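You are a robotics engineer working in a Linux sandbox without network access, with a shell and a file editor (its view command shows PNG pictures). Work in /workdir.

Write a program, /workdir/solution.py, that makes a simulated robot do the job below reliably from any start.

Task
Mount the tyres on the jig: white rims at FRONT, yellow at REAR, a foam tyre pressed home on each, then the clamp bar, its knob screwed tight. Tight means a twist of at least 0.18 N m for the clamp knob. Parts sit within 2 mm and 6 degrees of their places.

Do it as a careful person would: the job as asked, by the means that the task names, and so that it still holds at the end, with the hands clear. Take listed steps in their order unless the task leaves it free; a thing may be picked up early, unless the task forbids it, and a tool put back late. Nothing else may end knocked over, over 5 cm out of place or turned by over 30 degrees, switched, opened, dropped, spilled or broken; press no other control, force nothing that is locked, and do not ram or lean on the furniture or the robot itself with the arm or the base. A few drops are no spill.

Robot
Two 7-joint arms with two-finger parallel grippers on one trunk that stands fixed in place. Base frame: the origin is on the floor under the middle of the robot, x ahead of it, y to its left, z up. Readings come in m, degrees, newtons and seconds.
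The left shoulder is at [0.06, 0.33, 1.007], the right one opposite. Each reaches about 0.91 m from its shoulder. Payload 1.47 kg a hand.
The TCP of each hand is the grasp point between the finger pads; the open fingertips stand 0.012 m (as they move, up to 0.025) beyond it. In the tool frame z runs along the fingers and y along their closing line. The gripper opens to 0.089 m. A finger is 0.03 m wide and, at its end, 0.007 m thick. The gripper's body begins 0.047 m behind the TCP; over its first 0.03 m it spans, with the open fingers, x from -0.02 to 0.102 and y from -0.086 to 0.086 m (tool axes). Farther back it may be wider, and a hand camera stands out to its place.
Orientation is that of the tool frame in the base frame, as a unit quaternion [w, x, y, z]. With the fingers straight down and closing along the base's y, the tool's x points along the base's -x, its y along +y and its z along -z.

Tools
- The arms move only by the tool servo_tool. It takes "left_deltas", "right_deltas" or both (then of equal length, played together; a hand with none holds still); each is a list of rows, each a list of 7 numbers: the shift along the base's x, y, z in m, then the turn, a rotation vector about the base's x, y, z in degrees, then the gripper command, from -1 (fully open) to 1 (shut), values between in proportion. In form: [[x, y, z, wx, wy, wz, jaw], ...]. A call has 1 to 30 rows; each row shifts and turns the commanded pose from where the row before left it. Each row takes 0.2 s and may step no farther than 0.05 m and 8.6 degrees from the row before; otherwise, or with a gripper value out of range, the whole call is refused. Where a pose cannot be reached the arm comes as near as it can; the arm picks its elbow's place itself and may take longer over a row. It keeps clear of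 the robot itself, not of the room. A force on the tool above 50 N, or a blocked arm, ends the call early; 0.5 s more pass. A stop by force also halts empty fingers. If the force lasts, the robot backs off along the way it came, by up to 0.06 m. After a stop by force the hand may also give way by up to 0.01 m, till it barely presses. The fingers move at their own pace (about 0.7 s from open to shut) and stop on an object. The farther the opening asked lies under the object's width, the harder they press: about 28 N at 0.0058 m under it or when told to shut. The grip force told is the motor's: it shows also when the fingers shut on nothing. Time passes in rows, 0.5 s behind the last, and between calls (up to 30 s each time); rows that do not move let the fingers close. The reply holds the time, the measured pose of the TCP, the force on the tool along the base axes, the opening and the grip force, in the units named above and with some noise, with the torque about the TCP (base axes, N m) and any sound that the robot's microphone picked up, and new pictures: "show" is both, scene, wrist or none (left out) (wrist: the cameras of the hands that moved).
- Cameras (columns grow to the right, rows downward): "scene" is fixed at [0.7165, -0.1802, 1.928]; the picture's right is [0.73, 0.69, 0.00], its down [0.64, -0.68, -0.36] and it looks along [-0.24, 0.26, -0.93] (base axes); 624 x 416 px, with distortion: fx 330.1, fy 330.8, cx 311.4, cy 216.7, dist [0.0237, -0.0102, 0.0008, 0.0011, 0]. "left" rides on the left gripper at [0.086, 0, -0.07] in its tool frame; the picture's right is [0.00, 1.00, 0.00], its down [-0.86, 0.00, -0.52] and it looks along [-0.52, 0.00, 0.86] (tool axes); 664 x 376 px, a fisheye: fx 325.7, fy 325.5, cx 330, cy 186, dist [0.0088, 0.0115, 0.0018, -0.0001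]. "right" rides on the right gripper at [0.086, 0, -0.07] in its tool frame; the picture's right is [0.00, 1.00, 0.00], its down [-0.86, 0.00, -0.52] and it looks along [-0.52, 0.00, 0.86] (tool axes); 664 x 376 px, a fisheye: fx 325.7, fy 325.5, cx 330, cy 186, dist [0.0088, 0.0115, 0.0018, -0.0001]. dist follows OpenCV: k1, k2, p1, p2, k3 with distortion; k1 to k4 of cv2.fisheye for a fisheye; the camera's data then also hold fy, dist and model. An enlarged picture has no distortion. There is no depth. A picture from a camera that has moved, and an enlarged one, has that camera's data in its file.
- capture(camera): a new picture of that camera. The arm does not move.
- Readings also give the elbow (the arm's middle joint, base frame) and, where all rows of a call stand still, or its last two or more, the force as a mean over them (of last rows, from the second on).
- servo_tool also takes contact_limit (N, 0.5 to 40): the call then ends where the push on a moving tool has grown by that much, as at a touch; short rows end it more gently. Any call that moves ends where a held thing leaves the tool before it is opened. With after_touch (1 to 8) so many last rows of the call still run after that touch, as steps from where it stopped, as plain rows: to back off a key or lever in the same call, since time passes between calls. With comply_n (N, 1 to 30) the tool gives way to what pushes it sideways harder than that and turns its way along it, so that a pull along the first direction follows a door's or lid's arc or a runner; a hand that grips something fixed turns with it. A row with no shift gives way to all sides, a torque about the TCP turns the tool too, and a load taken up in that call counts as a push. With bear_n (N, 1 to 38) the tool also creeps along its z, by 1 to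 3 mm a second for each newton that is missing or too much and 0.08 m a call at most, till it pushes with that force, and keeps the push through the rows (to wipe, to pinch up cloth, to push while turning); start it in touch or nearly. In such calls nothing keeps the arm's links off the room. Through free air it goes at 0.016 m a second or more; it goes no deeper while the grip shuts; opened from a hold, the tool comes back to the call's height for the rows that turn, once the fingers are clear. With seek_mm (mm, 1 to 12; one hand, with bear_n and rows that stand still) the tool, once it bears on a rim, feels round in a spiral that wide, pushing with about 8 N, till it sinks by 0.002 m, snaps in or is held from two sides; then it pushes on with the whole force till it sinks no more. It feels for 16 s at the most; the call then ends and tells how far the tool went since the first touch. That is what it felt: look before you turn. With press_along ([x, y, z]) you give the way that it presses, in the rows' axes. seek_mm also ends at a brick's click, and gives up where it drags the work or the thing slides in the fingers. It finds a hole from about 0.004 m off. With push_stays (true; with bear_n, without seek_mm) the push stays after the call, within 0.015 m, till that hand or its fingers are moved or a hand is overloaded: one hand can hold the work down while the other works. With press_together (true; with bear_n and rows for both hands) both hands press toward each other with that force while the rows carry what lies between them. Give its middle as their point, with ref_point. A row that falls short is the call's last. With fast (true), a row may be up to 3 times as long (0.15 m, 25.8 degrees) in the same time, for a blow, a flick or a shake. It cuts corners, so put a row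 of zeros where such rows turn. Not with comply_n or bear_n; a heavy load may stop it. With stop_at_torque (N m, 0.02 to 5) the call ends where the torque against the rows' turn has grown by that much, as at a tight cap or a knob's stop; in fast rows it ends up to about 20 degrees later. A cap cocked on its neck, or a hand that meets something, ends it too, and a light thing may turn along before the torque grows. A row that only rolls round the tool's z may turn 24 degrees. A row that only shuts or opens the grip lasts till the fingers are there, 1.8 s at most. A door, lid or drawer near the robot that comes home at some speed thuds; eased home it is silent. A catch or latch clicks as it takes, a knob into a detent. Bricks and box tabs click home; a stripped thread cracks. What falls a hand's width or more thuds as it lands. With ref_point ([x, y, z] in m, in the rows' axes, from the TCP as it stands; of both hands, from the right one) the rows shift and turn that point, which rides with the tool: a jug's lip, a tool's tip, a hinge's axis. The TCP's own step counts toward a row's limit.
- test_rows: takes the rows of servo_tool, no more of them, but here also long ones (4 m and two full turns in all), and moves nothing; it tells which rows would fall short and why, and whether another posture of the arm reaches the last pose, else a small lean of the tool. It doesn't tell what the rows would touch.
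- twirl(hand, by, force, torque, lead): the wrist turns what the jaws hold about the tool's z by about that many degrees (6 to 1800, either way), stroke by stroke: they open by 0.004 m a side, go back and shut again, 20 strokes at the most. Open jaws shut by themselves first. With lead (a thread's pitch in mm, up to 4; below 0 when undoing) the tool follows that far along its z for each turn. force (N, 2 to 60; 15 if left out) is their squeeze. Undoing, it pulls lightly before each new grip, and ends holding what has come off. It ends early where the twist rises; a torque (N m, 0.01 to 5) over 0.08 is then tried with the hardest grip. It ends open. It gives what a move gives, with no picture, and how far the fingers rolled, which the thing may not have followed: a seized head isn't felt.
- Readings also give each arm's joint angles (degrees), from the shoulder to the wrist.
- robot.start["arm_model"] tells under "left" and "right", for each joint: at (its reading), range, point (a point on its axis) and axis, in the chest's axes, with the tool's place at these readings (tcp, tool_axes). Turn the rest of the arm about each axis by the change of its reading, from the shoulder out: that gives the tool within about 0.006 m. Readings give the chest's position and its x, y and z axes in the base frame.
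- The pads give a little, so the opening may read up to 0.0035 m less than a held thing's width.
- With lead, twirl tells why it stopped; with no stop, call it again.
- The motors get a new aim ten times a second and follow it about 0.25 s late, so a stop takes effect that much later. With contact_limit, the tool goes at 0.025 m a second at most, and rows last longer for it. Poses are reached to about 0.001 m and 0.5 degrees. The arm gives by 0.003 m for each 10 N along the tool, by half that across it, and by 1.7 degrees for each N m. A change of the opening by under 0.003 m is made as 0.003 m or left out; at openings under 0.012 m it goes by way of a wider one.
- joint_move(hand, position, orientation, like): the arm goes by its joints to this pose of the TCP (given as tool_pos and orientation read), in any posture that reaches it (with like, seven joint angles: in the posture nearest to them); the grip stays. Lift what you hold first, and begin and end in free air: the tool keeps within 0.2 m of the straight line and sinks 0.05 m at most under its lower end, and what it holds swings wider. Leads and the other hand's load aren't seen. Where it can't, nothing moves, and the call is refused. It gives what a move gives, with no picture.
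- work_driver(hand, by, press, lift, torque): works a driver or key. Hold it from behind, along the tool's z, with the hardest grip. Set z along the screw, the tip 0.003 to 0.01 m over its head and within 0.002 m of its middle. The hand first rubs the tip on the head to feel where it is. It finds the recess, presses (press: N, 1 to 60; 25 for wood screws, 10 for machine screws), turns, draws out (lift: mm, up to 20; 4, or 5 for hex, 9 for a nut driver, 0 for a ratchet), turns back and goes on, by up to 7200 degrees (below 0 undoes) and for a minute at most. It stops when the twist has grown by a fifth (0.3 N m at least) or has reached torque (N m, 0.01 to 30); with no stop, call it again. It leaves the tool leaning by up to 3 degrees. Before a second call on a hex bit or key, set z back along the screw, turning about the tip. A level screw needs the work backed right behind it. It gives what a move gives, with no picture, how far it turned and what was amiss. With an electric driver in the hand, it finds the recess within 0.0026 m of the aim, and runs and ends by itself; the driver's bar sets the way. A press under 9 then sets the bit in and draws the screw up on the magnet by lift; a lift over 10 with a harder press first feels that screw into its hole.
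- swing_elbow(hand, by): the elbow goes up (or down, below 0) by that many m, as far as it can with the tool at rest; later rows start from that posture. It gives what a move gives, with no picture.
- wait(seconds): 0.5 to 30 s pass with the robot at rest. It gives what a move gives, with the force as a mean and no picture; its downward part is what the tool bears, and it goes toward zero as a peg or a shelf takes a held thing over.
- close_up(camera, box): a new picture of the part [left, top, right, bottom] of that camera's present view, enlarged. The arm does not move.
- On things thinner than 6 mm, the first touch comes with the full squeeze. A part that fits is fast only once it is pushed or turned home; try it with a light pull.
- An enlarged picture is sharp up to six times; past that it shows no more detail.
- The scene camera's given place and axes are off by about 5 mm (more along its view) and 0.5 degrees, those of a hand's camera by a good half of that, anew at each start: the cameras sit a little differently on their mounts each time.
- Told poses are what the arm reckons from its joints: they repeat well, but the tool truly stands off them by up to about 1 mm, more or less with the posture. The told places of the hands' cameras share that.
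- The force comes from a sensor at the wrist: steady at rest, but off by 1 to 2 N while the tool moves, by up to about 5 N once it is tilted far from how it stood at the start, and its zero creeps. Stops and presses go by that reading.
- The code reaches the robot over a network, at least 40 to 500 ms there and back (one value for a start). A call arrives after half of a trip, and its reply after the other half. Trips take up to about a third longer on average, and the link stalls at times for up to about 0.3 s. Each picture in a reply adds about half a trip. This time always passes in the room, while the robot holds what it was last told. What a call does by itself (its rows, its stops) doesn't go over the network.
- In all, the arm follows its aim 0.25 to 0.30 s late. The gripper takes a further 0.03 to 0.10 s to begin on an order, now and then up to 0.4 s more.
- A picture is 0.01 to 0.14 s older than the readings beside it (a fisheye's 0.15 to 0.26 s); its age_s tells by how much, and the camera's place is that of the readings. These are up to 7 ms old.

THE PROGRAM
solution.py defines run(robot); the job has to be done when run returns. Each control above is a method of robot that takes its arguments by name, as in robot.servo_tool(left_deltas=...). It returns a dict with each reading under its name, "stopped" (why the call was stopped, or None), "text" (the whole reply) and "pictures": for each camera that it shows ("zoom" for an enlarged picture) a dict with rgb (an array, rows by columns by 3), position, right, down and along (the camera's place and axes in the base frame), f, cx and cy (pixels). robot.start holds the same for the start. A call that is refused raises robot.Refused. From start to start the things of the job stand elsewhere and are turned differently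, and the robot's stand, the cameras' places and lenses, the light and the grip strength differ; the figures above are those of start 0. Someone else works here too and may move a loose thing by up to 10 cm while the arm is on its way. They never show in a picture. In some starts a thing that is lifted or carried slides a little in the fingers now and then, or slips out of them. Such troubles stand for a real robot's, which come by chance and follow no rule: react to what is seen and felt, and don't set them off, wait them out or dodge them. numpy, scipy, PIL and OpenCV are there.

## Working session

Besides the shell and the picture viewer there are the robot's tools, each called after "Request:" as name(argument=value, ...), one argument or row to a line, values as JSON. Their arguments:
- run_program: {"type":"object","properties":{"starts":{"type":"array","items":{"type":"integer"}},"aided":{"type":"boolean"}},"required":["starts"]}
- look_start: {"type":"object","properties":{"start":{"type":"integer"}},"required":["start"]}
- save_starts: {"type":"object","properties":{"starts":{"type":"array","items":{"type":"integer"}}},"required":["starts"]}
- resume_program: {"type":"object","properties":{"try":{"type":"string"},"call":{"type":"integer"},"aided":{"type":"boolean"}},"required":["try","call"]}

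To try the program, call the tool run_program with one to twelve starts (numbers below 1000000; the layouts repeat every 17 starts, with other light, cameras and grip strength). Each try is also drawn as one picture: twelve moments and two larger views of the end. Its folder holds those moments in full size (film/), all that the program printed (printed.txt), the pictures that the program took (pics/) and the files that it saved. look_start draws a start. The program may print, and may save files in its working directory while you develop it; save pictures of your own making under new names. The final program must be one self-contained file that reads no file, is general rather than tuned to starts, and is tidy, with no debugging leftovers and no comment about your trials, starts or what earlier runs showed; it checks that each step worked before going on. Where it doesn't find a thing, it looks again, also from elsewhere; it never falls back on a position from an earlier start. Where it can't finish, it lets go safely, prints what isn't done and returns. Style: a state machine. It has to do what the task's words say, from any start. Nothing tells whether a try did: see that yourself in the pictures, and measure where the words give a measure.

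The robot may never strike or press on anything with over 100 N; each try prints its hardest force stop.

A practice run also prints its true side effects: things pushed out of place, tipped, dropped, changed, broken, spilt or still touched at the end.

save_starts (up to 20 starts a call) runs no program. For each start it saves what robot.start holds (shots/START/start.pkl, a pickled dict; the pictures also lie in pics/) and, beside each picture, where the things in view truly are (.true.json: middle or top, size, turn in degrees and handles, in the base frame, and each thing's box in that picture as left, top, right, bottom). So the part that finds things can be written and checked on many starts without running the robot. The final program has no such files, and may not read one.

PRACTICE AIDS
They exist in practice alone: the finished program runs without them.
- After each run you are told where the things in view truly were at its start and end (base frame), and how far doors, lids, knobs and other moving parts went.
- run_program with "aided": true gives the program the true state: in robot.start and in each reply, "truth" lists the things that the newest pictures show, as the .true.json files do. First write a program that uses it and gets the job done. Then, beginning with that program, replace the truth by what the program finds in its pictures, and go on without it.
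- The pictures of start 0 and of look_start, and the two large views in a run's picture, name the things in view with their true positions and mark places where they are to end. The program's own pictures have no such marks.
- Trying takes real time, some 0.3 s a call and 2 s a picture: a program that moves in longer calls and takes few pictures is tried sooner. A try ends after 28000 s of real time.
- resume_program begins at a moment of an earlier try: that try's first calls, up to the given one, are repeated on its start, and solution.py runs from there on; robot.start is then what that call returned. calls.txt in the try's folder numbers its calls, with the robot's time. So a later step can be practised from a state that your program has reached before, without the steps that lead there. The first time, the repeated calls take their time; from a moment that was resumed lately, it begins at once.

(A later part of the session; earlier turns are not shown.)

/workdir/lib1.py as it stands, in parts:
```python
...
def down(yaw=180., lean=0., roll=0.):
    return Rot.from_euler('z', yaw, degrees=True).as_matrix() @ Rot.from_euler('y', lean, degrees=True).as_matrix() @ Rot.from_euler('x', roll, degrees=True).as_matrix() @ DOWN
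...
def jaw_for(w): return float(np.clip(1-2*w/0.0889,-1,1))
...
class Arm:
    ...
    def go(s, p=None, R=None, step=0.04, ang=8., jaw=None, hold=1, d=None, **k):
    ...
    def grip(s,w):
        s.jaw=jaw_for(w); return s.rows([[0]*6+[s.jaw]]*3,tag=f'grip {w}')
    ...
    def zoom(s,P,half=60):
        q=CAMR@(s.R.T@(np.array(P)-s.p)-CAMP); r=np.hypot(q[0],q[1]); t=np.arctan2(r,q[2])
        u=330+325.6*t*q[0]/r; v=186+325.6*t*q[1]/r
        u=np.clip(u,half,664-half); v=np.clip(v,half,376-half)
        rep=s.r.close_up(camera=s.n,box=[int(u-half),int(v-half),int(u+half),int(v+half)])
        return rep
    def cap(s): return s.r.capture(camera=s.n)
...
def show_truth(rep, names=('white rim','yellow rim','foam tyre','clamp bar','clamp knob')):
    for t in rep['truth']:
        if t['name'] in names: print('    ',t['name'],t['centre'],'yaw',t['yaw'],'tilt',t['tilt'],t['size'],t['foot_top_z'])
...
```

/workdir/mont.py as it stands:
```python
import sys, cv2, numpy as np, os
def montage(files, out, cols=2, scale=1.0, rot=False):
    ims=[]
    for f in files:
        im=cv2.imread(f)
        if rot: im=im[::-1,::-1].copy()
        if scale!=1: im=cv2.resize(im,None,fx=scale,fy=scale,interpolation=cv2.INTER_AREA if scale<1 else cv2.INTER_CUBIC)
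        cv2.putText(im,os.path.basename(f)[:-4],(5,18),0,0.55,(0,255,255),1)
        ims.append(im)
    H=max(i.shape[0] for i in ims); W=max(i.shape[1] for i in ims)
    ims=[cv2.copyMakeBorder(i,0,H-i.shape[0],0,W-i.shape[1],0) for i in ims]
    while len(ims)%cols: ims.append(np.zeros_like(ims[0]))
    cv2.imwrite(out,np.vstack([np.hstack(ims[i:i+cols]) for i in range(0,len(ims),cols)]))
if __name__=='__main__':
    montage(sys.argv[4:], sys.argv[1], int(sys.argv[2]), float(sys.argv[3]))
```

View /workdir/v/a.png

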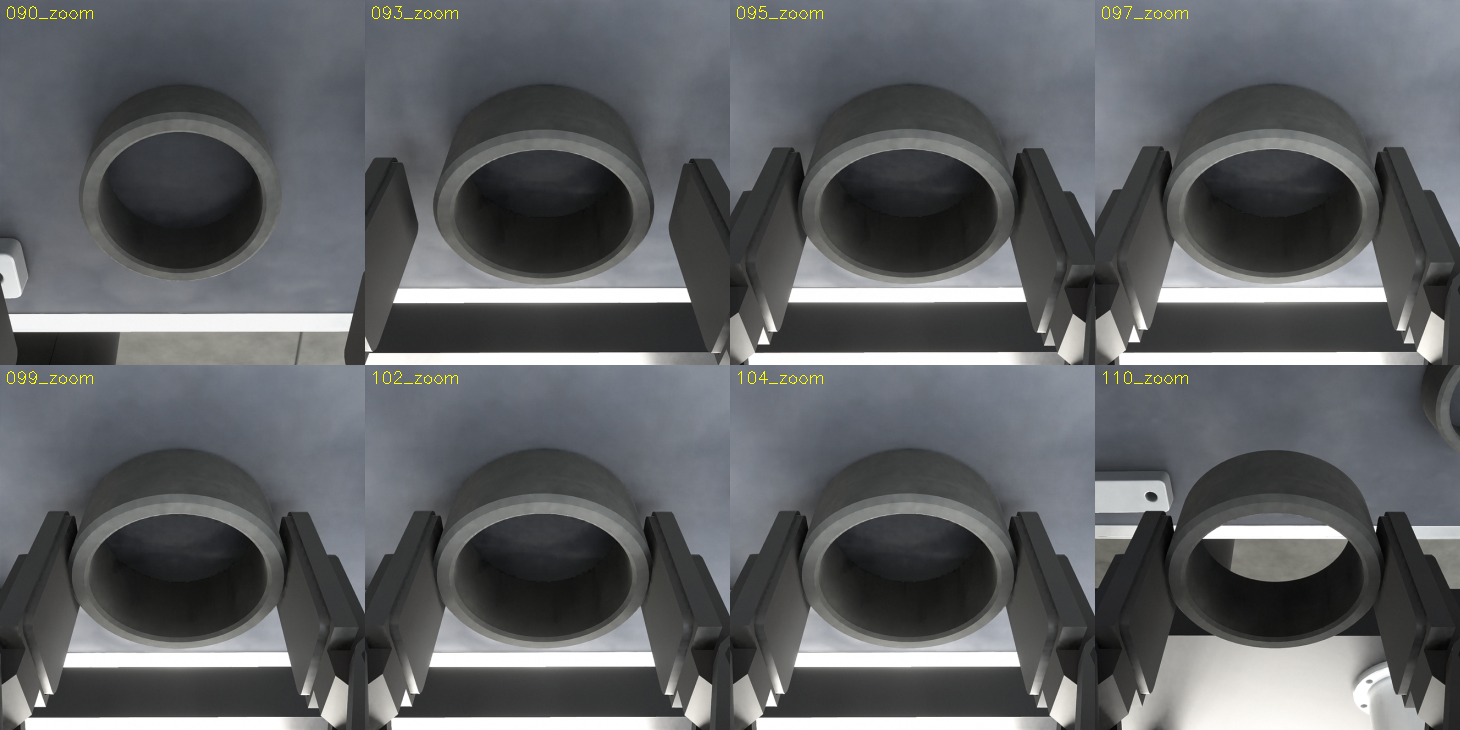

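```bash
cd /workdir; ls; cat lib1.py; cat geo.py
```

```text
geo.py
kin.py
lib0.py
lib1.py
mont.py
mount3.npy
mount3b.npy
obs3.pkl
pics
runs
shots
solution.py
start0
t1.py
t10.py
t2.py
t3.py
t4.py
t5.py
t6.py
t7.py
t8.py
t9.py
v
import numpy as np, cv2, pickle, json, time
from scipy.spatial.transform import Rotation as Rot
np.set_printoptions(precision=4,suppress=True,linewidth=170)
def quat2R(q):
    return Rot.from_quat([q[1], q[2], q[3], q[0]]).as_matrix()
def R2quat(R):
    x,y,z,w=Rot.from_matrix(R).as_quat(); return [float(w),float(x),float(y),float(z)]
DOWN = np.array([[-1.,0,0],[0,1,0],[0,0,-1]])
def down(yaw=180., lean=0., roll=0.):
    return Rot.from_euler('z', yaw, degrees=True).as_matrix() @ Rot.from_euler('y', lean, degrees=True).as_matrix() @ Rot.from_euler('x', roll, degrees=True).as_matrix() @ DOWN
CAMP=np.array([0.086,0,-0.07]); CAMR=np.array([[0,1,0],[-0.856,0,-0.517],[-0.517,0,0.856]])
def jaw_for(w): return float(np.clip(1-2*w/0.0889,-1,1))
def tip(w): return 0.012+np.sqrt(0.055**2-(0.035465-(0.0889-w)/2)**2)-0.042039
class Arm:
    def __init__(s, robot, name, jaw=-1.):
        s.r=robot; s.n=name; s.jaw=jaw; s.upd(robot.start); s.sg=1 if name=='left' else -1; s.sync()
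    def sync(s): s.cp=s.p.copy(); s.cR=s.R.copy()
    def upd(s, rep):
        s.rep=rep
        s.p=np.array(rep[s.n+'_tool_pos'],float); s.R=quat2R(rep[s.n+'_orientation'])
        s.F=np.array(rep[s.n+'_force']); s.op=rep[s.n+'_opening']; s.q=rep[s.n+'_joint angles']; s.T=np.array(rep[s.n+'_wrist_torque'])
    def log(s,tag=''):
        rep=s.rep
        known=('time_s','left_','right_','chest','left joints allow','right joints allow')
        extra=[l for l in rep['text'].split('\n') if not l.startswith(known)]
        e=Rot.from_matrix(s.R@DOWN.T).as_euler('ZYX',degrees=True)
        print(f"{rep['time_s']:.1f} {s.n[0]} {tag} p{s.p} e{e.round(1)} err{((s.p-s.cp)*1e3).round(1)}{Rot.from_matrix(s.R@s.cR.T).as_rotvec(degrees=True).round(1)} F{s.F} T{s.T} op {s.op} g {rep[s.n+'_finger_force']}", 'STOP '+str(rep['stopped']) if rep['stopped'] else '', extra if extra else '')
    def rows(s, rows, tag='', **k):
        rep=s.r.servo_tool(**{s.n+'_deltas':[[float(x) for x in r] for r in rows]}, **k)
        for r in rows:
            s.cp=s.cp+np.array(r[:3]); s.cR=Rot.from_rotvec(r[3:6],degrees=True).as_matrix()@s.cR
        s.upd(rep); s.log(tag)
        if rep['stopped'] or 'bear_n' in k: s.sync()
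        return rep
    def go(s, p=None, R=None, step=0.04, ang=8., jaw=None, hold=1, d=None, **k):
        if jaw is not None: s.jaw=jaw
        if d is None: d=np.zeros(3) if p is None else np.array(p)-s.cp
        d=np.array(d,float)
        w=np.zeros(3) if R is None else Rot.from_matrix(R@s.cR.T).as_rotvec(degrees=True)
        n=int(max(1,np.ceil(np.linalg.norm(d)/step),np.ceil(np.linalg.norm(w)/ang)))
        rows=[list(d/n)+list(w/n)+[s.jaw]]*n+[[0]*6+[s.jaw]]*hold
        for i in range(0,len(rows),30):
            rep=s.rows(rows[i:i+30], **k)
            if rep['stopped']: break
        return rep
    def grip(s,w):
        s.jaw=jaw_for(w); return s.rows([[0]*6+[s.jaw]]*3,tag=f'grip {w}')
    def wait(s,t=0.5):
        rep=s.r.wait(seconds=t); s.upd(rep); s.log('wait'); return rep
    def jm(s,p,yaw,R=None):
        phi=np.degrees(np.arctan2(p[1]-0.33*s.sg,p[0]-0.06))
        q7=((yaw-phi)%360-180)*s.sg
        rep=s.r.joint_move(hand=s.n,position=[float(x) for x in p],orientation=R2quat(down(yaw) if R is None else R),like=[-phi*s.sg,10,0,95,0,75,q7])
        s.upd(rep); s.cp=np.array(p,float); s.cR=down(yaw) if R is None else R; s.log('jm'); return rep
    def zoom(s,P,half=60):
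        q=CAMR@(s.R.T@(np.array(P)-s.p)-CAMP); r=np.hypot(q[0],q[1]); t=np.arctan2(r,q[2])
        u=330+325.6*t*q[0]/r; v=186+325.6*t*q[1]/r
        u=np.clip(u,half,664-half); v=np.clip(v,half,376-half)
        rep=s.r.close_up(camera=s.n,box=[int(u-half),int(v-half),int(u+half),int(v+half)])
        return rep
    def cap(s): return s.r.capture(camera=s.n)
def things(rep, name):
    return [np.array(t['centre']) for t in rep['truth'] if t['name']==name]
def show_truth(rep, names=('white rim','yellow rim','foam tyre','clamp bar','clamp knob')):
    for t in rep['truth']:
        if t['name'] in names: print('    ',t['name'],t['centre'],'yaw',t['yaw'],'tilt',t['tilt'],t['size'],t['foot_top_z'])
def settle(A,p,R,n=4,tol=0.0002):
    for i in range(n):
        e=np.array(p)-A.p; w=Rot.from_matrix(R@A.R.T).as_rotvec(degrees=True)
        if np.abs(e).max()<tol and np.abs(w).max()<0.15: break
        A.rows([list(e)+list(w)+[A.jaw]]+[[0]*6+[A.jaw]]*2,tag='settle')
import numpy as np, cv2, pickle, json
from scipy.spatial.transform import Rotation as Rot
class Cam:
    def __init__(s, pic):
        s.rgb=pic['rgb']; s.c=np.array(pic['position'],float)
        M=np.array([pic['right'],pic['down'],pic['along']],float)
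        u,_,vt=np.linalg.svd(M); s.R=u@vt
        s.fx=pic['f']; s.fy=pic.get('fy',pic['f']); o=0.75 if pic.get('model')=='fisheye' else 0.5; s.cx=pic['cx']-o; s.cy=pic['cy']-o
        s.model=pic.get('model'); s.k=np.array(pic.get('dist',[0]*5),float)
    def project(s,P):
        q=(np.asarray(P,float)-s.c)@s.R.T
        x,y,z=q[...,0],q[...,1],q[...,2]
        if s.model=='fisheye':
            r=np.hypot(x,y)+1e-12; t=np.arctan2(r,z); t2=t*t; k=s.k
            d=t*(1+t2*(k[0]+t2*(k[1]+t2*(k[2]+t2*k[3]))))/r
            u,v=x*d,y*d
        else:
            z=np.maximum(z,1e-6); u,v=x/z,y/z
            if s.model=='radial':
                k1,k2,p1,p2,k3=s.k; r2=u*u+v*v; g=1+r2*(k1+r2*(k2+r2*k3))
                u,v=u*g+2*p1*u*v+p2*(r2+2*u*u), v*g+p1*(r2+2*v*v)+2*p2*u*v
        return np.stack([u*s.fx+s.cx,v*s.fy+s.cy],-1)
    def ray(s,px):
        px=np.asarray(px,float); u=(px[...,0]-s.cx)/s.fx; v=(px[...,1]-s.cy)/s.fy
        if s.model=='fisheye':
            d=np.hypot(u,v)+1e-12; t=d.copy(); k=s.k
            for _ in range(10):
                t2=t*t; t=d/(1+t2*(k[0]+t2*(k[1]+t2*(k[2]+t2*k[3]))))
            q=np.stack([u/d*np.sin(t),v/d*np.sin(t),np.cos(t)],-1)
        else:
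            x,y=u,v
            if s.model=='radial':
                k1,k2,p1,p2,k3=s.k
                for _ in range(10):
                    r2=x*x+y*y; g=1+r2*(k1+r2*(k2+r2*k3))
                    x,y=(u-2*p1*x*y-p2*(r2+2*x*x))/g,(v-p1*(r2+2*y*y)-2*p2*x*y)/g
            q=np.stack([x,y,np.ones_like(x)],-1); q/=np.linalg.norm(q,axis=-1,keepdims=True)
        return q@s.R
    def on_plane(s,px,z):
        d=s.ray(px); return s.c+d*((z-s.c[2])/d[...,2])[...,None]
    def top(s,x0,x1,y0,y1,z,res):
        xs=np.arange(x1,x0,-res); ys=np.arange(y1,y0,-res)
        X,Y=np.meshgrid(xs,ys,indexing='ij')
        uv=s.project(np.stack([X,Y,np.full_like(X,z)],-1)).astype(np.float32)
        return cv2.remap(s.rgb,uv[...,0],uv[...,1],cv2.INTER_CUBIC),xs,ys
def load(path):
    d=json.load(open(path+'.json')); d['rgb']=cv2.imread(path+'.png')[:,:,::-1].copy(); return Cam(d)
def tri(cams,pxs):
    A=np.zeros((3,3)); b=np.zeros(3)
    for c,p in zip(cams,pxs):
        d=c.ray(p); M=np.eye(3)-np.outer(d,d); A+=M; b+=M@c.c
    P=np.linalg.solve(A,b)
    return P,[np.round(c.project(P)-p,1) for c,p in zip(cams,pxs)]
```

```bash
cd /workdir; cat solution.py | tail -n 90; tail -n 30 runs/007_start3/calls.txt; cat t10.py
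```

```text
import numpy as np, cv2, pickle, json, time
from scipy.spatial.transform import Rotation as Rot
np.set_printoptions(precision=4,suppress=True,linewidth=170)
def quat2R(q):
    return Rot.from_quat([q[1], q[2], q[3], q[0]]).as_matrix()
def R2quat(R):
    x,y,z,w=Rot.from_matrix(R).as_quat(); return [float(w),float(x),float(y),float(z)]
DOWN = np.array([[-1.,0,0],[0,1,0],[0,0,-1]])
def down(yaw=180., lean=0., roll=0.):
    return Rot.from_euler('z', yaw, degrees=True).as_matrix() @ Rot.from_euler('y', lean, degrees=True).as_matrix() @ Rot.from_euler('x', roll, degrees=True).as_matrix() @ DOWN
CAMP=np.array([0.086,0,-0.07]); CAMR=np.array([[0,1,0],[-0.856,0,-0.517],[-0.517,0,0.856]])
def jaw_for(w): return float(np.clip(1-2*w/0.0889,-1,1))
def tip(w): return 0.012+np.sqrt(0.055**2-(0.035465-(0.0889-w)/2)**2)-0.042039
class Arm:
    def __init__(s, robot, name, jaw=-1.):
        s.r=robot; s.n=name; s.jaw=jaw; s.upd(robot.start); s.sg=1 if name=='left' else -1; s.sync()
    def sync(s): s.cp=s.p.copy(); s.cR=s.R.copy()
    def upd(s, rep):
        s.rep=rep
        s.p=np.array(rep[s.n+'_tool_pos'],float); s.R=quat2R(rep[s.n+'_orientation'])
        s.F=np.array(rep[s.n+'_force']); s.op=rep[s.n+'_opening']; s.q=rep[s.n+'_joint angles']; s.T=np.array(rep[s.n+'_wrist_torque'])
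    def log(s,tag=''):
        rep=s.rep
        known=('time_s','left_','right_','chest','left joints allow','right joints allow')
        extra=[l for l in rep['text'].split('\n') if not l.startswith(known)]
        e=Rot.from_matrix(s.R@DOWN.T).as_euler('ZYX',degrees=True)
        print(f"{rep['time_s']:.1f} {s.n[0]} {tag} p{s.p} e{e.round(1)} err{((s.p-s.cp)*1e3).round(1)}{Rot.from_matrix(s.R@s.cR.T).as_rotvec(degrees=True).round(1)} F{s.F} T{s.T} op {s.op} g {rep[s.n+'_finger_force']}", 'STOP '+str(rep['stopped']) if rep['stopped'] else '', extra if extra else '')
    def rows(s, rows, tag='', **k):
        rep=s.r.servo_tool(**{s.n+'_deltas':[[float(x) for x in r] for r in rows]}, **k)
        for r in rows:
            s.cp=s.cp+np.array(r[:3]); s.cR=Rot.from_rotvec(r[3:6],degrees=True).as_matrix()@s.cR
        s.upd(rep); s.log(tag)
        if rep['stopped'] or 'bear_n' in k: s.sync()
        return rep
    def go(s, p=None, R=None, step=0.04, ang=8., jaw=None, hold=1, d=None, **k):
        if jaw is not None: s.jaw=jaw
        if d is None: d=np.zeros(3) if p is None else np.array(p)-s.cp
        d=np.array(d,float)
        w=np.zeros(3) if R is None else Rot.from_matrix(R@s.cR.T).as_rotvec(degrees=True)
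        n=int(max(1,np.ceil(np.linalg.norm(d)/step),np.ceil(np.linalg.norm(w)/ang)))
        rows=[list(d/n)+list(w/n)+[s.jaw]]*n+[[0]*6+[s.jaw]]*hold
        for i in range(0,len(rows),30):
            rep=s.rows(rows[i:i+30], **k)
            if rep['stopped']: break
        return rep
    def grip(s,w):
        s.jaw=jaw_for(w); return s.rows([[0]*6+[s.jaw]]*3,tag=f'grip {w}')
    def wait(s,t=0.5):
        rep=s.r.wait(seconds=t); s.upd(rep); s.log('wait'); return rep
    def jm(s,p,yaw,R=None):
        phi=np.degrees(np.arctan2(p[1]-0.33*s.sg,p[0]-0.06))
        q7=((yaw-phi)%360-180)*s.sg
        rep=s.r.joint_move(hand=s.n,position=[float(x) for x in p],orientation=R2quat(down(yaw) if R is None else R),like=[-phi*s.sg,10,0,95,0,75,q7])
        s.upd(rep); s.cp=np.array(p,float); s.cR=down(yaw) if R is None else R; s.log('jm'); return rep
    def zoom(s,P,half=60):
        q=CAMR@(s.R.T@(np.array(P)-s.p)-CAMP); r=np.hypot(q[0],q[1]); t=np.arctan2(r,q[2])
        u=330+325.6*t*q[0]/r; v=186+325.6*t*q[1]/r
        u=np.clip(u,half,664-half); v=np.clip(v,half,376-half)
        rep=s.r.close_up(camera=s.n,box=[int(u-half),int(v-half),int(u+half),int(v+half)])
        return rep
    def cap(s): return s.r.capture(camera=s.n)
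def things(rep, name):
    return [np.array(t['centre']) for t in rep['truth'] if t['name']==name]
def show_truth(rep, names=('white rim','yellow rim','foam tyre','clamp bar','clamp knob')):
    for t in rep['truth']:
        if t['name'] in names: print('    ',t['name'],t['centre'],'yaw',t['yaw'],'tilt',t['tilt'],t['size'],t['foot_top_z'])
def settle(A,p,R,n=4,tol=0.0002):
    for i in range(n):
        e=np.array(p)-A.p; w=Rot.from_matrix(R@A.R.T).as_rotvec(degrees=True)
        if np.abs(e).max()<tol and np.abs(w).max()<0.15: break
        A.rows([list(e)+list(w)+[A.jaw]]+[[0]*6+[A.jaw]]*2,tag='settle')

def run(robot):
    L=Arm(robot,'left',jaw_for(0.062)); R=Arm(robot,'right')
    L.go(d=[0,0,0.04])
    L.go([0.55,0.1,0.93],down(200),jaw=jaw_for(0.08))
    T=np.array([0.487,-0.133,0.832])
    L.go(T+[0,0,0.07],down(180))
    T=min(things(L.cap(),'foam tyre'),key=lambda t:np.linalg.norm(t-T))
    L.go(T+[0,0,0.07],down(180))
    L.zoom(T,110)
    L.go(T+[0,0,0.018],step=0.01)
    L.zoom(T,130)
    for w in (0.064,0.061,0.058,0.054,0.048):
        L.grip(w); L.zoom(T,130)
    L.grip(0.064); L.grip(0.059)
    L.go(T+[0,0,0.1]); show_truth(L.cap(),['foam tyre']); L.zoom(L.p-[0,0,0.02],130)
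58 84.2 s servo_tool
59 85.6 s servo_tool
60 86.9 s servo_tool
61 88.3 s servo_tool
62 89.6 s servo_tool
63 91.6 s servo_tool
64 92.9 s servo_tool
65 94.1 s servo_tool
66 96.8 s servo_tool
67 99.2 s servo_tool
68 99.4 s capture
69 100.8 s servo_tool
70 101.0 s close_up
71 103.3 s servo_tool
72 103.5 s close_up
73 105.2 s servo_tool
74 105.4 s close_up
75 106.9 s servo_tool
76 107.1 s close_up
77 108.5 s servo_tool
78 108.8 s close_up
79 110.4 s servo_tool
80 110.7 s close_up
81 112.1 s servo_tool
82 112.3 s close_up
83 113.8 s servo_tool
84 115.4 s servo_tool
85 117.0 s servo_tool
86 117.2 s capture
87 117.5 s close_up
from t8 import corr,circle,load,np,cv2,Rot,least_squares
def rim(d):
    ro,ri,zw,rh,Rh,rc,zf,rb=d*1e-3
    parts=[circle(ro,.026,90),circle(ri,.026,90),circle(rc,zw,16),circle(.027,0,90),circle(.027,zf,90),circle(rb,zf,90)]+[circle(rh,zw,24,(Rh*np.cos(k*np.pi/3),Rh*np.sin(k*np.pi/3))) for k in range(6)]
    lab=np.concatenate([np.full(len(p[0]),i) for i,p in enumerate(parts)])
    return np.vstack([p[0] for p in parts]),np.vstack([p[1] for p in parts]),lab
def world(v,d):
    P,T,lab=rim(d); R=Rot.from_euler('ZYX',v[3:6],degrees=True).as_matrix()
    return P@R.T+v[:3]*1e-3,T@R.T,lab,R,P
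def edges(c,v,d,w):
    img=cv2.GaussianBlur(np.sqrt(c.rgb.astype(np.float32)+4),(0,0),0.8)
    W,T,lab,R,P=world(v,d); eye=R.T@(c.c-v[:3]*1e-3)
    s=(0.026-P[:,2])/(eye[2]-P[:,2]); X=P+(eye-P)*s[:,None]
    vis=np.where((lab>=3)&(lab<=5),(P[:,:2]*(eye-P)[:,:2]).sum(1)>0,(lab<2)|(np.hypot(X[:,0],X[:,1])<0.022))
    uv=c.project(W); t=c.project(W+T*1e-4)-uv; n=np.stack([t[:,1],-t[:,0]],1); n/=np.linalg.norm(n,axis=1,keepdims=True)
    o=np.arange(-w-1,w+1.01,0.5); S=(uv[:,None]+n[:,None]*o[None,:,None]).astype(np.float32)
    pr=cv2.remap(img,S[...,0],S[...,1],cv2.INTER_LINEAR); g=np.linalg.norm(pr[:,2:]-pr[:,:-2],axis=2)
    pk=(g[:,1:-1]>g[:,:-2])&(g[:,1:-1]>=g[:,2:])&(g[:,1:-1]>0.2)
    sc=np.where(pk,np.sqrt(g[:,1:-1])*np.exp(-0.5*(o[2:-2]/(0.6*w))**2),0)
    k=np.argmax(sc,1)+1; i=np.arange(len(k)); a,b,cc=g[i,k-1],g[i,k],g[i,k+1]
    ok=vis&(sc.max(1)>0); off=o[k+1]+0.25*(a-cc)/np.minimum(a-2*b+cc,-1e-9)
    return uv+n*off[:,None],n,ok,vis
data=[('runs/003_start3/pics/049_zoom',[479.8,198.2,821.3,-96.9,0,0]),('runs/003_start3/pics/058_zoom',[480,198.1,918.7,-96.9,0,0]),('runs/004_start3/pics/041_zoom',[582.8,205.6,859.5,-119.9,0.6,0]),('runs/004_start3/pics/061_zoom',[584.1,204.8,837.3,-119.9,0.6,0])]
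cams=[corr(load(f)) for f,_ in data]; V=np.array([v for _,v in data]); d=np.array([23.8,22.6,18.8,4.35,15.55,2.45,1.5,25])
for w in (8,6,5,4,3,3,2.5,2.5):
    ed=[edges(c,v,d,w) for c,v in zip(cams,V)]
    def f(u):
        dd=u[24:] if w<5 else d
        return np.concatenate([((c.project(world(v,dd)[0])-E)*n).sum(1)[ok] for c,v,(E,n,ok,_) in zip(cams,u[:24].reshape(4,6),ed)]+[0.3*(u[24:]-d)])
    r=least_squares(f,np.r_[V.ravel(),d],loss='cauchy',f_scale=w/5); V=r.x[:24].reshape(4,6); d=r.x[24:]
print(V,d,np.median(np.abs(r.fun)))
for i,(c,v,e) in enumerate(zip(cams,V,ed)):
    im=c.rgb[:,:,::-1].copy()
    for p in c.project(world(v,d)[0])[e[3]]: cv2.circle(im,tuple(np.int32(p*16)),16,(0,0,255),-1,16,4)
    cv2.imwrite(f'v/f{i+1}.png',im)
```

View /workdir/start0/pics/000_scene.png

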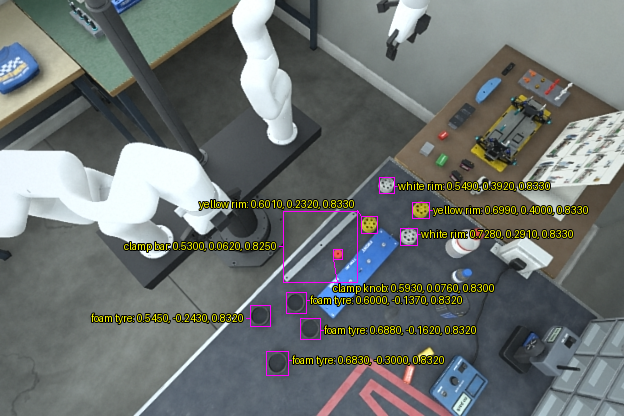

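```bash
cd /workdir; tail -n 25 runs/007_start3/printed.txt; python3 mont.py v/m.png 2 0.8 runs/007_start3/pics/090_zoom.png runs/007_start3/pics/093_zoom.png runs/007_start3/pics/104_zoom.png runs/007_start3/pics/110_zoom.png; ls runs/007_start3/pics | tail -n 20; cat shots/3/pics/*scene*.true.json | head -c 5000
```

```text
94.1 l  p[0.5852 0.2041 0.9479] e[-89.7   0.2  -0.2] err[0.3 0.6 0.1][ 0.  -0.2 -0. ] F[ 0.   0.  -0.1] T[0. 0. 0.] op 0.0621 g 0.0  
96.8 l  p[0.5499 0.1003 0.929 ] e[-160.1   -0.2    0.1] err[-0.1  0.3 -1. ][-0.2  0.2 -0.1] F[-0.1  0.4 -0.1] T[-0.06 -0.01  0.  ] op 0.0801 g 0.0  
99.2 l  p[ 0.4865 -0.1335  0.9008] e[179.8  -0.2   0.3] err[-0.5 -0.5 -1.2][-0.3  0.2 -0.2] F[-0.2  0.3  0. ] T[-0.06 -0.03  0.01] op 0.0801 g 0.1  
100.8 l  p[ 0.4584 -0.1754  0.901 ] e[179.9  -0.2   0.3] err[-0.6 -0.4 -1. ][-0.3  0.2 -0.1] F[-0.1  0.2 -0.2] T[-0.03 -0.01 -0.01] op 0.0801 g 0.2  
103.3 l  p[ 0.4581 -0.1747  0.8484] e[179.9  -0.2   0.3] err[-0.9  0.3 -1.6][-0.3  0.2 -0.1] F[-0.3  0.  -0.1] T[ 0.   -0.03 -0.01] op 0.0801 g 0.2  
105.2 l grip 0.064 p[ 0.4581 -0.1748  0.8487] e[179.9  -0.2   0.5] err[-0.9  0.2 -1.3][-0.5  0.2 -0.1] F[-0.3  0.1  0. ] T[-0.01 -0.04  0.01] op 0.0639 g 0.0  
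106.9 l grip 0.061 p[ 0.4581 -0.1748  0.8487] e[179.9  -0.2   0.5] err[-0.9  0.2 -1.3][-0.5  0.2 -0.1] F[-0.2  0.1 -0.1] T[-0.02 -0.01  0.01] op 0.0615 g 1.7  
108.5 l grip 0.058 p[ 0.4581 -0.1748  0.8488] e[179.9  -0.2   0.5] err[-0.9  0.2 -1.2][-0.5  0.2 -0.1] F[-0.2  0.1  0.1] T[-0.03  0.   -0.01] op 0.0615 g 9.8  
110.4 l grip 0.054 p[ 0.4581 -0.1748  0.8489] e[179.9  -0.2   0.5] err[-0.9  0.2 -1.1][-0.5  0.2 -0.1] F[-0.2  0.2  0.2] T[-0.02 -0.02  0.  ] op 0.0615 g 26.6  
112.1 l grip 0.048 p[ 0.4581 -0.1748  0.8489] e[179.9  -0.2   0.5] err[-0.9  0.2 -1.1][-0.5  0.2 -0.1] F[-0.2  0.1  0.2] T[-0.02 -0.02  0.  ] op 0.0615 g 27.0  
113.8 l grip 0.064 p[ 0.4581 -0.1748  0.8489] e[179.9  -0.2   0.5] err[-0.9  0.2 -1.1][-0.5  0.2 -0.1] F[-0.2  0.1 -0.1] T[-0.01 -0.03  0.01] op 0.0636 g 0.1  
115.4 l grip 0.059 p[ 0.4581 -0.1748  0.8488] e[179.9  -0.2   0.5] err[-0.9  0.2 -1.2][-0.5  0.2 -0.1] F[-0.1  0.1  0. ] T[ 0.   -0.01  0.  ] op 0.0615 g 7.4  
117.0 l  p[ 0.4589 -0.1753  0.9311] e[179.9  -0.1   0.2] err[-0.1 -0.3 -0.9][-0.2  0.1 -0.1] F[-0.2  0.  -0.2] T[ 0.   -0.03  0.  ] op 0.0615 g 6.2  
     foam tyre [0.459, -0.175, 0.914] yaw -115.0 tilt 0 [0.062, 0.062, 0.024] [0.902, 0.926]
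     foam tyre [0.481, -0.276, 0.832] yaw -123.0 tilt 0 [0.062, 0.062, 0.024] [0.82, 0.844]
     foam tyre [0.617, -0.161, 0.832] yaw -67.0 tilt 0 [0.062, 0.062, 0.024] [0.82, 0.844]
     foam tyre [0.602, -0.287, 0.832] yaw -85.0 tilt 0 [0.062, 0.062, 0.024] [0.82, 0.844]
088_left.json
088_left.png
090_zoom.json
090_zoom.png
093_zoom.json
093_zoom.png
095_zoom.json
095_zoom.png
097_zoom.json
097_zoom.png
099_zoom.json
099_zoom.png
102_zoom.json
102_zoom.png
104_zoom.json
104_zoom.png
109_left.json
109_left.png
110_zoom.json
110_zoom.png
{"time_s": 0.0, "things": [{"name": "white rim", "centre": [0.481, 0.198, 0.833], "size": [0.054, 0.054, 0.026], "yaw": -97.0, "tilt": 0, "foot_top_z": [0.82, 0.846], "box": [284, 168, 301, 186]}, {"name": "white rim", "centre": [0.618, 0.301, 0.833], "size": [0.054, 0.054, 0.026], "yaw": -18.0, "tilt": 0, "foot_top_z": [0.82, 0.846], "box": [330, 140, 347, 159]}, {"name": "yellow rim", "centre": [0.611, 0.438, 0.833], "size": [0.054, 0.054, 0.026], "yaw": -55.0, "tilt": 0, "foot_top_z": [0.82, 0.846], "box": [331, 101, 348, 119]}, {"name": "yellow rim", "centre": [0.466, 0.302, 0.833], "size": [0.054, 0.054, 0.026], "yaw": -61.0, "tilt": 0, "foot_top_z": [0.82, 0.846], "box": [283, 136, 300, 154]}, {"name": "clamp bar", "centre": [0.416, 0.056, 0.825], "size": [0.34, 0.022, 0.01], "yaw": -89.0, "tilt": 0, "foot_top_z": [0.82, 0.83], "box": [257, 166, 277, 275]}, {"name": "foam tyre", "centre": [0.487, -0.133, 0.832], "size": [0.062, 0.062, 0.024], "yaw": -113.0, "tilt": 0, "foot_top_z": [0.82, 0.844], "box": [272, 272, 294, 294]}, {"name": "foam tyre", "centre": [0.481, -0.276, 0.832], "size": [0.062, 0.062, 0.024], "yaw": -123.0, "tilt": 0, "foot_top_z": [0.82, 0.844], "box": [264, 323, 286, 346]}, {"name": "foam tyre", "centre": [0.617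, -0.161, 0.832], "size": [0.062, 0.062, 0.024], "yaw": -67.0, "tilt": 0, "foot_top_z": [0.82, 0.844], "box": [316, 287, 337, 308]}, {"name": "foam tyre", "centre": [0.602, -0.287, 0.832], "size": [0.062, 0.062, 0.024], "yaw": -85.0, "tilt": 0, "foot_top_z": [0.82, 0.844], "box": [306, 331, 328, 355]}, {"name": "clamp knob", "centre": [0.479, 0.105, 0.83], "size": [0.03, 0.03, 0.02], "yaw": 110.0, "tilt": 0, "foot_top_z": [0.82, 0.84], "box": [284, 200, 294, 210]}, {"name": "lid", "centre": [0.77, 0.37, 0.983], "size": [0.03, 0.03, 0.016], "yaw": -90.0, "tilt": 0, "foot_top_z": [0.975, 0.991], "box": [393, 103, 405, 116]}, {"name": "fuel bottle", "centre": [0.77, 0.37, 0.904], "size": [0.068, 0.068, 0.168], "yaw": -90.0, "tilt": 0, "foot_top_z": [0.82, 0.988], "box": [377, 108, 406, 144]}]}
```

View /workdir/v/m.png

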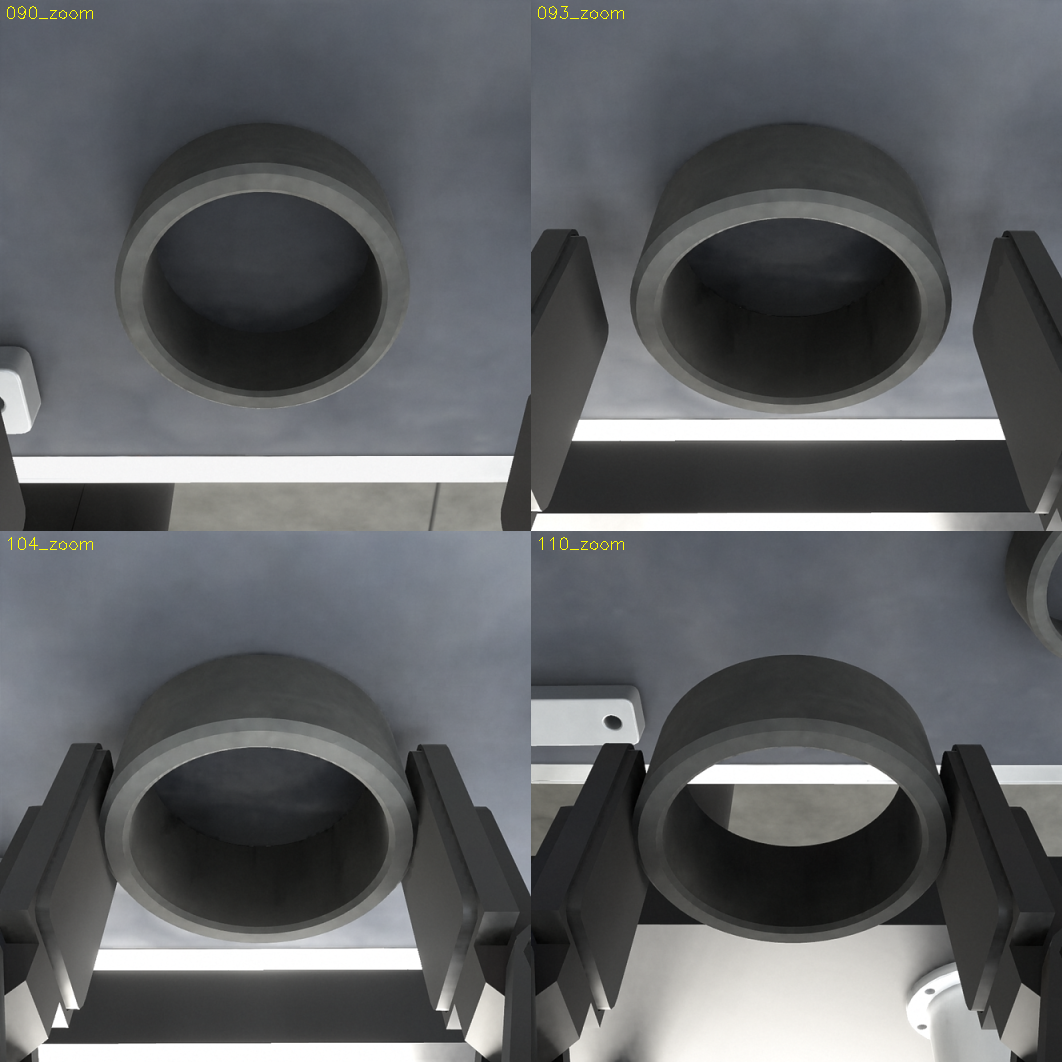

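```bash
cd /workdir; cat lib1.py > solution.py; cat >> solution.py <<'EOF'

def run(robot):
    L=Arm(robot,'left',jaw_for(0.059)) if 'left_tool_pos' in robot.start else None
    L.grip(0.05)
    P=np.array([0.585,0.204,0.845])
    L.go([0.585,0.204,0.93],down(270))
    L.go([0.585,0.204,0.897],down(270),step=0.01,hold=2)
    rep=L.cap(); show_truth(rep,['foam tyre','white rim'])
    L.zoom(P+[0,0,0.02],130)
    for i in range(16):
        rep=L.go(d=[0,0,-0.003],hold=2)
        if i%3==2:
            show_truth(L.cap(),['foam tyre']); L.zoom(P+[0,0,0.01],130)
        if L.F[2]>35 or rep['stopped']: break
    show_truth(L.cap(),['foam tyre','white rim']); L.zoom(P+[0,0,0.01],130)
    L.go(d=[0,0,0.01]); 
    L.grip(0.07)
    show_truth(L.cap(),['foam tyre','white rim']); L.zoom(P+[0,0,0.01],130)
    L.go([0.585,0.204,0.92]); 
    show_truth(L.cap(),['foam tyre','white rim']); L.zoom(P+[0,0,0.01],110)
EOF
```

```text
(no output)
```

Request:
resume_program(
  try="007_start3",
  call=85,
  aided=true,
)

```text
start 3: the program ran to its end; ended at 156 s after 40 calls; force stops 0; side effects: none; picture: runs/008_start3/film.png
truly, at the start (base frame, m): white rim middle [0.481, 0.198, 0.833], turned -97.0 degrees; white rim middle [0.618, 0.301, 0.833], turned -18.0 degrees; yellow rim middle [0.611, 0.438, 0.833], turned -55.0 degrees; yellow rim middle [0.466, 0.302, 0.833], turned -61.0 degrees; clamp bar middle [0.416, 0.056, 0.825], turned -89.0 degrees; foam tyre middle [0.487, -0.133, 0.832], turned -113.0 degrees; foam tyre middle [0.481, -0.276, 0.832], turned -123.0 degrees; foam tyre middle [0.617, -0.161, 0.832], turned -67.0 degrees; foam tyre middle [0.602, -0.287, 0.832], turned -85.0 degrees; clamp knob middle [0.479, 0.105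, 0.83], turned 110.0 degrees; lid middle [0.77, 0.37, 0.983], turned -90.0 degrees; fuel bottle middle [0.77, 0.37, 0.904], turned -90.0 degrees
truly, at the end (base frame, m): white rim middle [0.585, 0.204, 0.845], turned -90.0 degrees; white rim middle [0.618, 0.301, 0.833], turned -18.0 degrees; yellow rim middle [0.611, 0.438, 0.833], turned -55.0 degrees; yellow rim middle [0.466, 0.302, 0.833], turned -61.0 degrees; clamp bar middle [0.416, 0.056, 0.825], turned -89.0 degrees; foam tyre middle [0.585, 0.204, 0.846], turned -25.0 degrees; foam tyre middle [0.481, -0.276, 0.832], turned -123.0 degrees; foam tyre middle [0.617, -0.161, 0.832], turned -67.0 degrees; foam tyre middle [0.602, -0.287, 0.832], turned -85.0 degrees; clamp knob middle [0.479, 0.105, 0.83], turned 110.0 degrees; fuel bottle middle [0.77, 0.37, 0.904], turned -90.0 degrees; lid middle [0.77, 0.37, 0.983], turned -90.0 degrees; lid middle [0.83, 0.29, 0.903], turned -90.0 degrees; shock oil bottle middle [0.83, 0.29, 0.864], turned -90.0 degrees; lab beaker middle [0.86, 0.19, 0.867], turned -90.0 degrees; receiver battery middle [0.895, 0.025, 0.827], turned -105.0 degrees
truly, parts that move: front left steering knuckle turns from -18 (shut) to 18 (open) degrees: -0 at the start, -0 to -0 on the way, -0 at the end; front left suspension arm turns from 0 (shut) to 4 (open) degrees: -0 at the start, -0 to -0 on the way, -0 at the end; front right suspension arm turns from 0 (shut) to 4 (open) degrees: -0 at the start, -0 to -0 on the way, -0 at the end; front left tie rod turns from -20 (shut) to 20 (open) degrees: 0 at the start, 0 to 0 on the way, 0 at the end; front right steering knuckle turns from -18 (shut) to 18 (open) degrees: -0 at the start, -0 to -0 on the way, -0 at the end
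yre [0.481, -0.276, 0.832] yaw -123.0 tilt 0 [0.062, 0.062, 0.024] [0.82, 0.844]
     foam tyre [0.617, -0.161, 0.832] yaw -67.0 tilt 0 [0.062, 0.062, 0.024] [0.82, 0.844]
     foam tyre [0.602, -0.287, 0.832] yaw -85.0 tilt 0 [0.062, 0.062, 0.024] [0.82, 0.844]
149.4 l  p[0.5856 0.2037 0.8624] e[-90.   -0.2   0.3] err[ 0.6 -0.3 13.4][-0.2 -0.3  0. ] F[-9.8  2.1 23.3] T[-0.01  0.26 -0.01] op 0.0615 g 26.3  
     white rim [0.586, 0.204, 0.845] yaw -90.0 tilt 0 [0.054, 0.054, 0.026] [0.832, 0.858]
     white rim [0.618, 0.301, 0.833] yaw -18.0 tilt 0 [0.054, 0.054, 0.026] [0.82, 0.846]
     foam tyre [0.586, 0.204, 0.846] yaw -25.0 tilt 0 [0.062, 0.062, 0.024] [0.833, 0.858]
     foam tyre [0.481, -0.276, 0.832] yaw -123.0 tilt 0 [0.062, 0.062, 0.024] [0.82, 0.844]
     foam tyre [0.617, -0.161, 0.832] yaw -67.0 tilt 0 [0.062, 0.062, 0.024] [0.82, 0.844]
     foam tyre [0.602, -0.287, 0.832] yaw -85.0 tilt 0 [0.062, 0.062, 0.024] [0.82, 0.844]
151.2 l  p[0.5854 0.2037 0.8625] e[-90.   -0.1   0.2] err[ 0.4 -0.3  3.5][-0.1 -0.2  0. ] F[-1.3 -0.2  6.7] T[-0.05  0.01  0.  ] op 0.0615 g 26.2  
153.2 l grip 0.07 p[0.5853 0.2037 0.8625] e[-90.   -0.1   0.2] err[ 0.3 -0.3  3.5][-0.1 -0.2  0. ] F[-0.1  0.2  0.3] T[-0.04 -0.01  0.  ] op 0.0696 g 0.0  
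     white rim [0.585, 0.204, 0.845] yaw -90.0 tilt 0 [0.054, 0.054, 0.026] [0.832, 0.858]
     white rim [0.618, 0.301, 0.833] yaw -18.0 tilt 0 [0.054, 0.054, 0.026] [0.82, 0.846]
     foam tyre [0.585, 0.204, 0.846] yaw -25.0 tilt 0 [0.062, 0.062, 0.024] [0.834, 0.858]
     foam tyre [0.481, -0.276, 0.832] yaw -123.0 tilt 0 [0.062, 0.062, 0.024] [0.82, 0.844]
     foam tyre [0.617, -0.161, 0.832] yaw -67.0 tilt 0 [0.062, 0.062, 0.024] [0.82, 0.844]
     foam tyre [0.602, -0.287, 0.832] yaw -85.0 tilt 0 [0.062, 0.062, 0.024] [0.82, 0.844]
155.2 l  p[0.5847 0.2047 0.92  ] e[-90.   -0.2   0.2] err[-0.3  0.7 -0. ][-0.2 -0.2  0. ] F[-0.2  0.1  0. ] T[-0.02 -0.03  0.  ] op 0.0696 g 0.1  
     white rim [0.585, 0.204, 0.845] yaw -90.0 tilt 0 [0.054, 0.054, 0.026] [0.832, 0.858]
     white rim [0.618, 0.301, 0.833] yaw -18.0 tilt 0 [0.054, 0.054, 0.026] [0.82, 0.846]
     foam tyre [0.585, 0.204, 0.846] yaw -25.0 tilt 0 [0.062, 0.062, 0.024] [0.834, 0.858]
     foam tyre [0.481, -0.276, 0.832] yaw -123.0 tilt 0 [0.062, 0.062, 0.024] [0.82, 0.844]
     foam tyre [0.617, -0.161, 0.832] yaw -67.0 tilt 0 [0.062, 0.062, 0.024] [0.82, 0.844]
     foam tyre [0.602, -0.287, 0.832] yaw -85.0 tilt 0 [0.062, 0.062, 0.024] [0.82, 0.844]
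```

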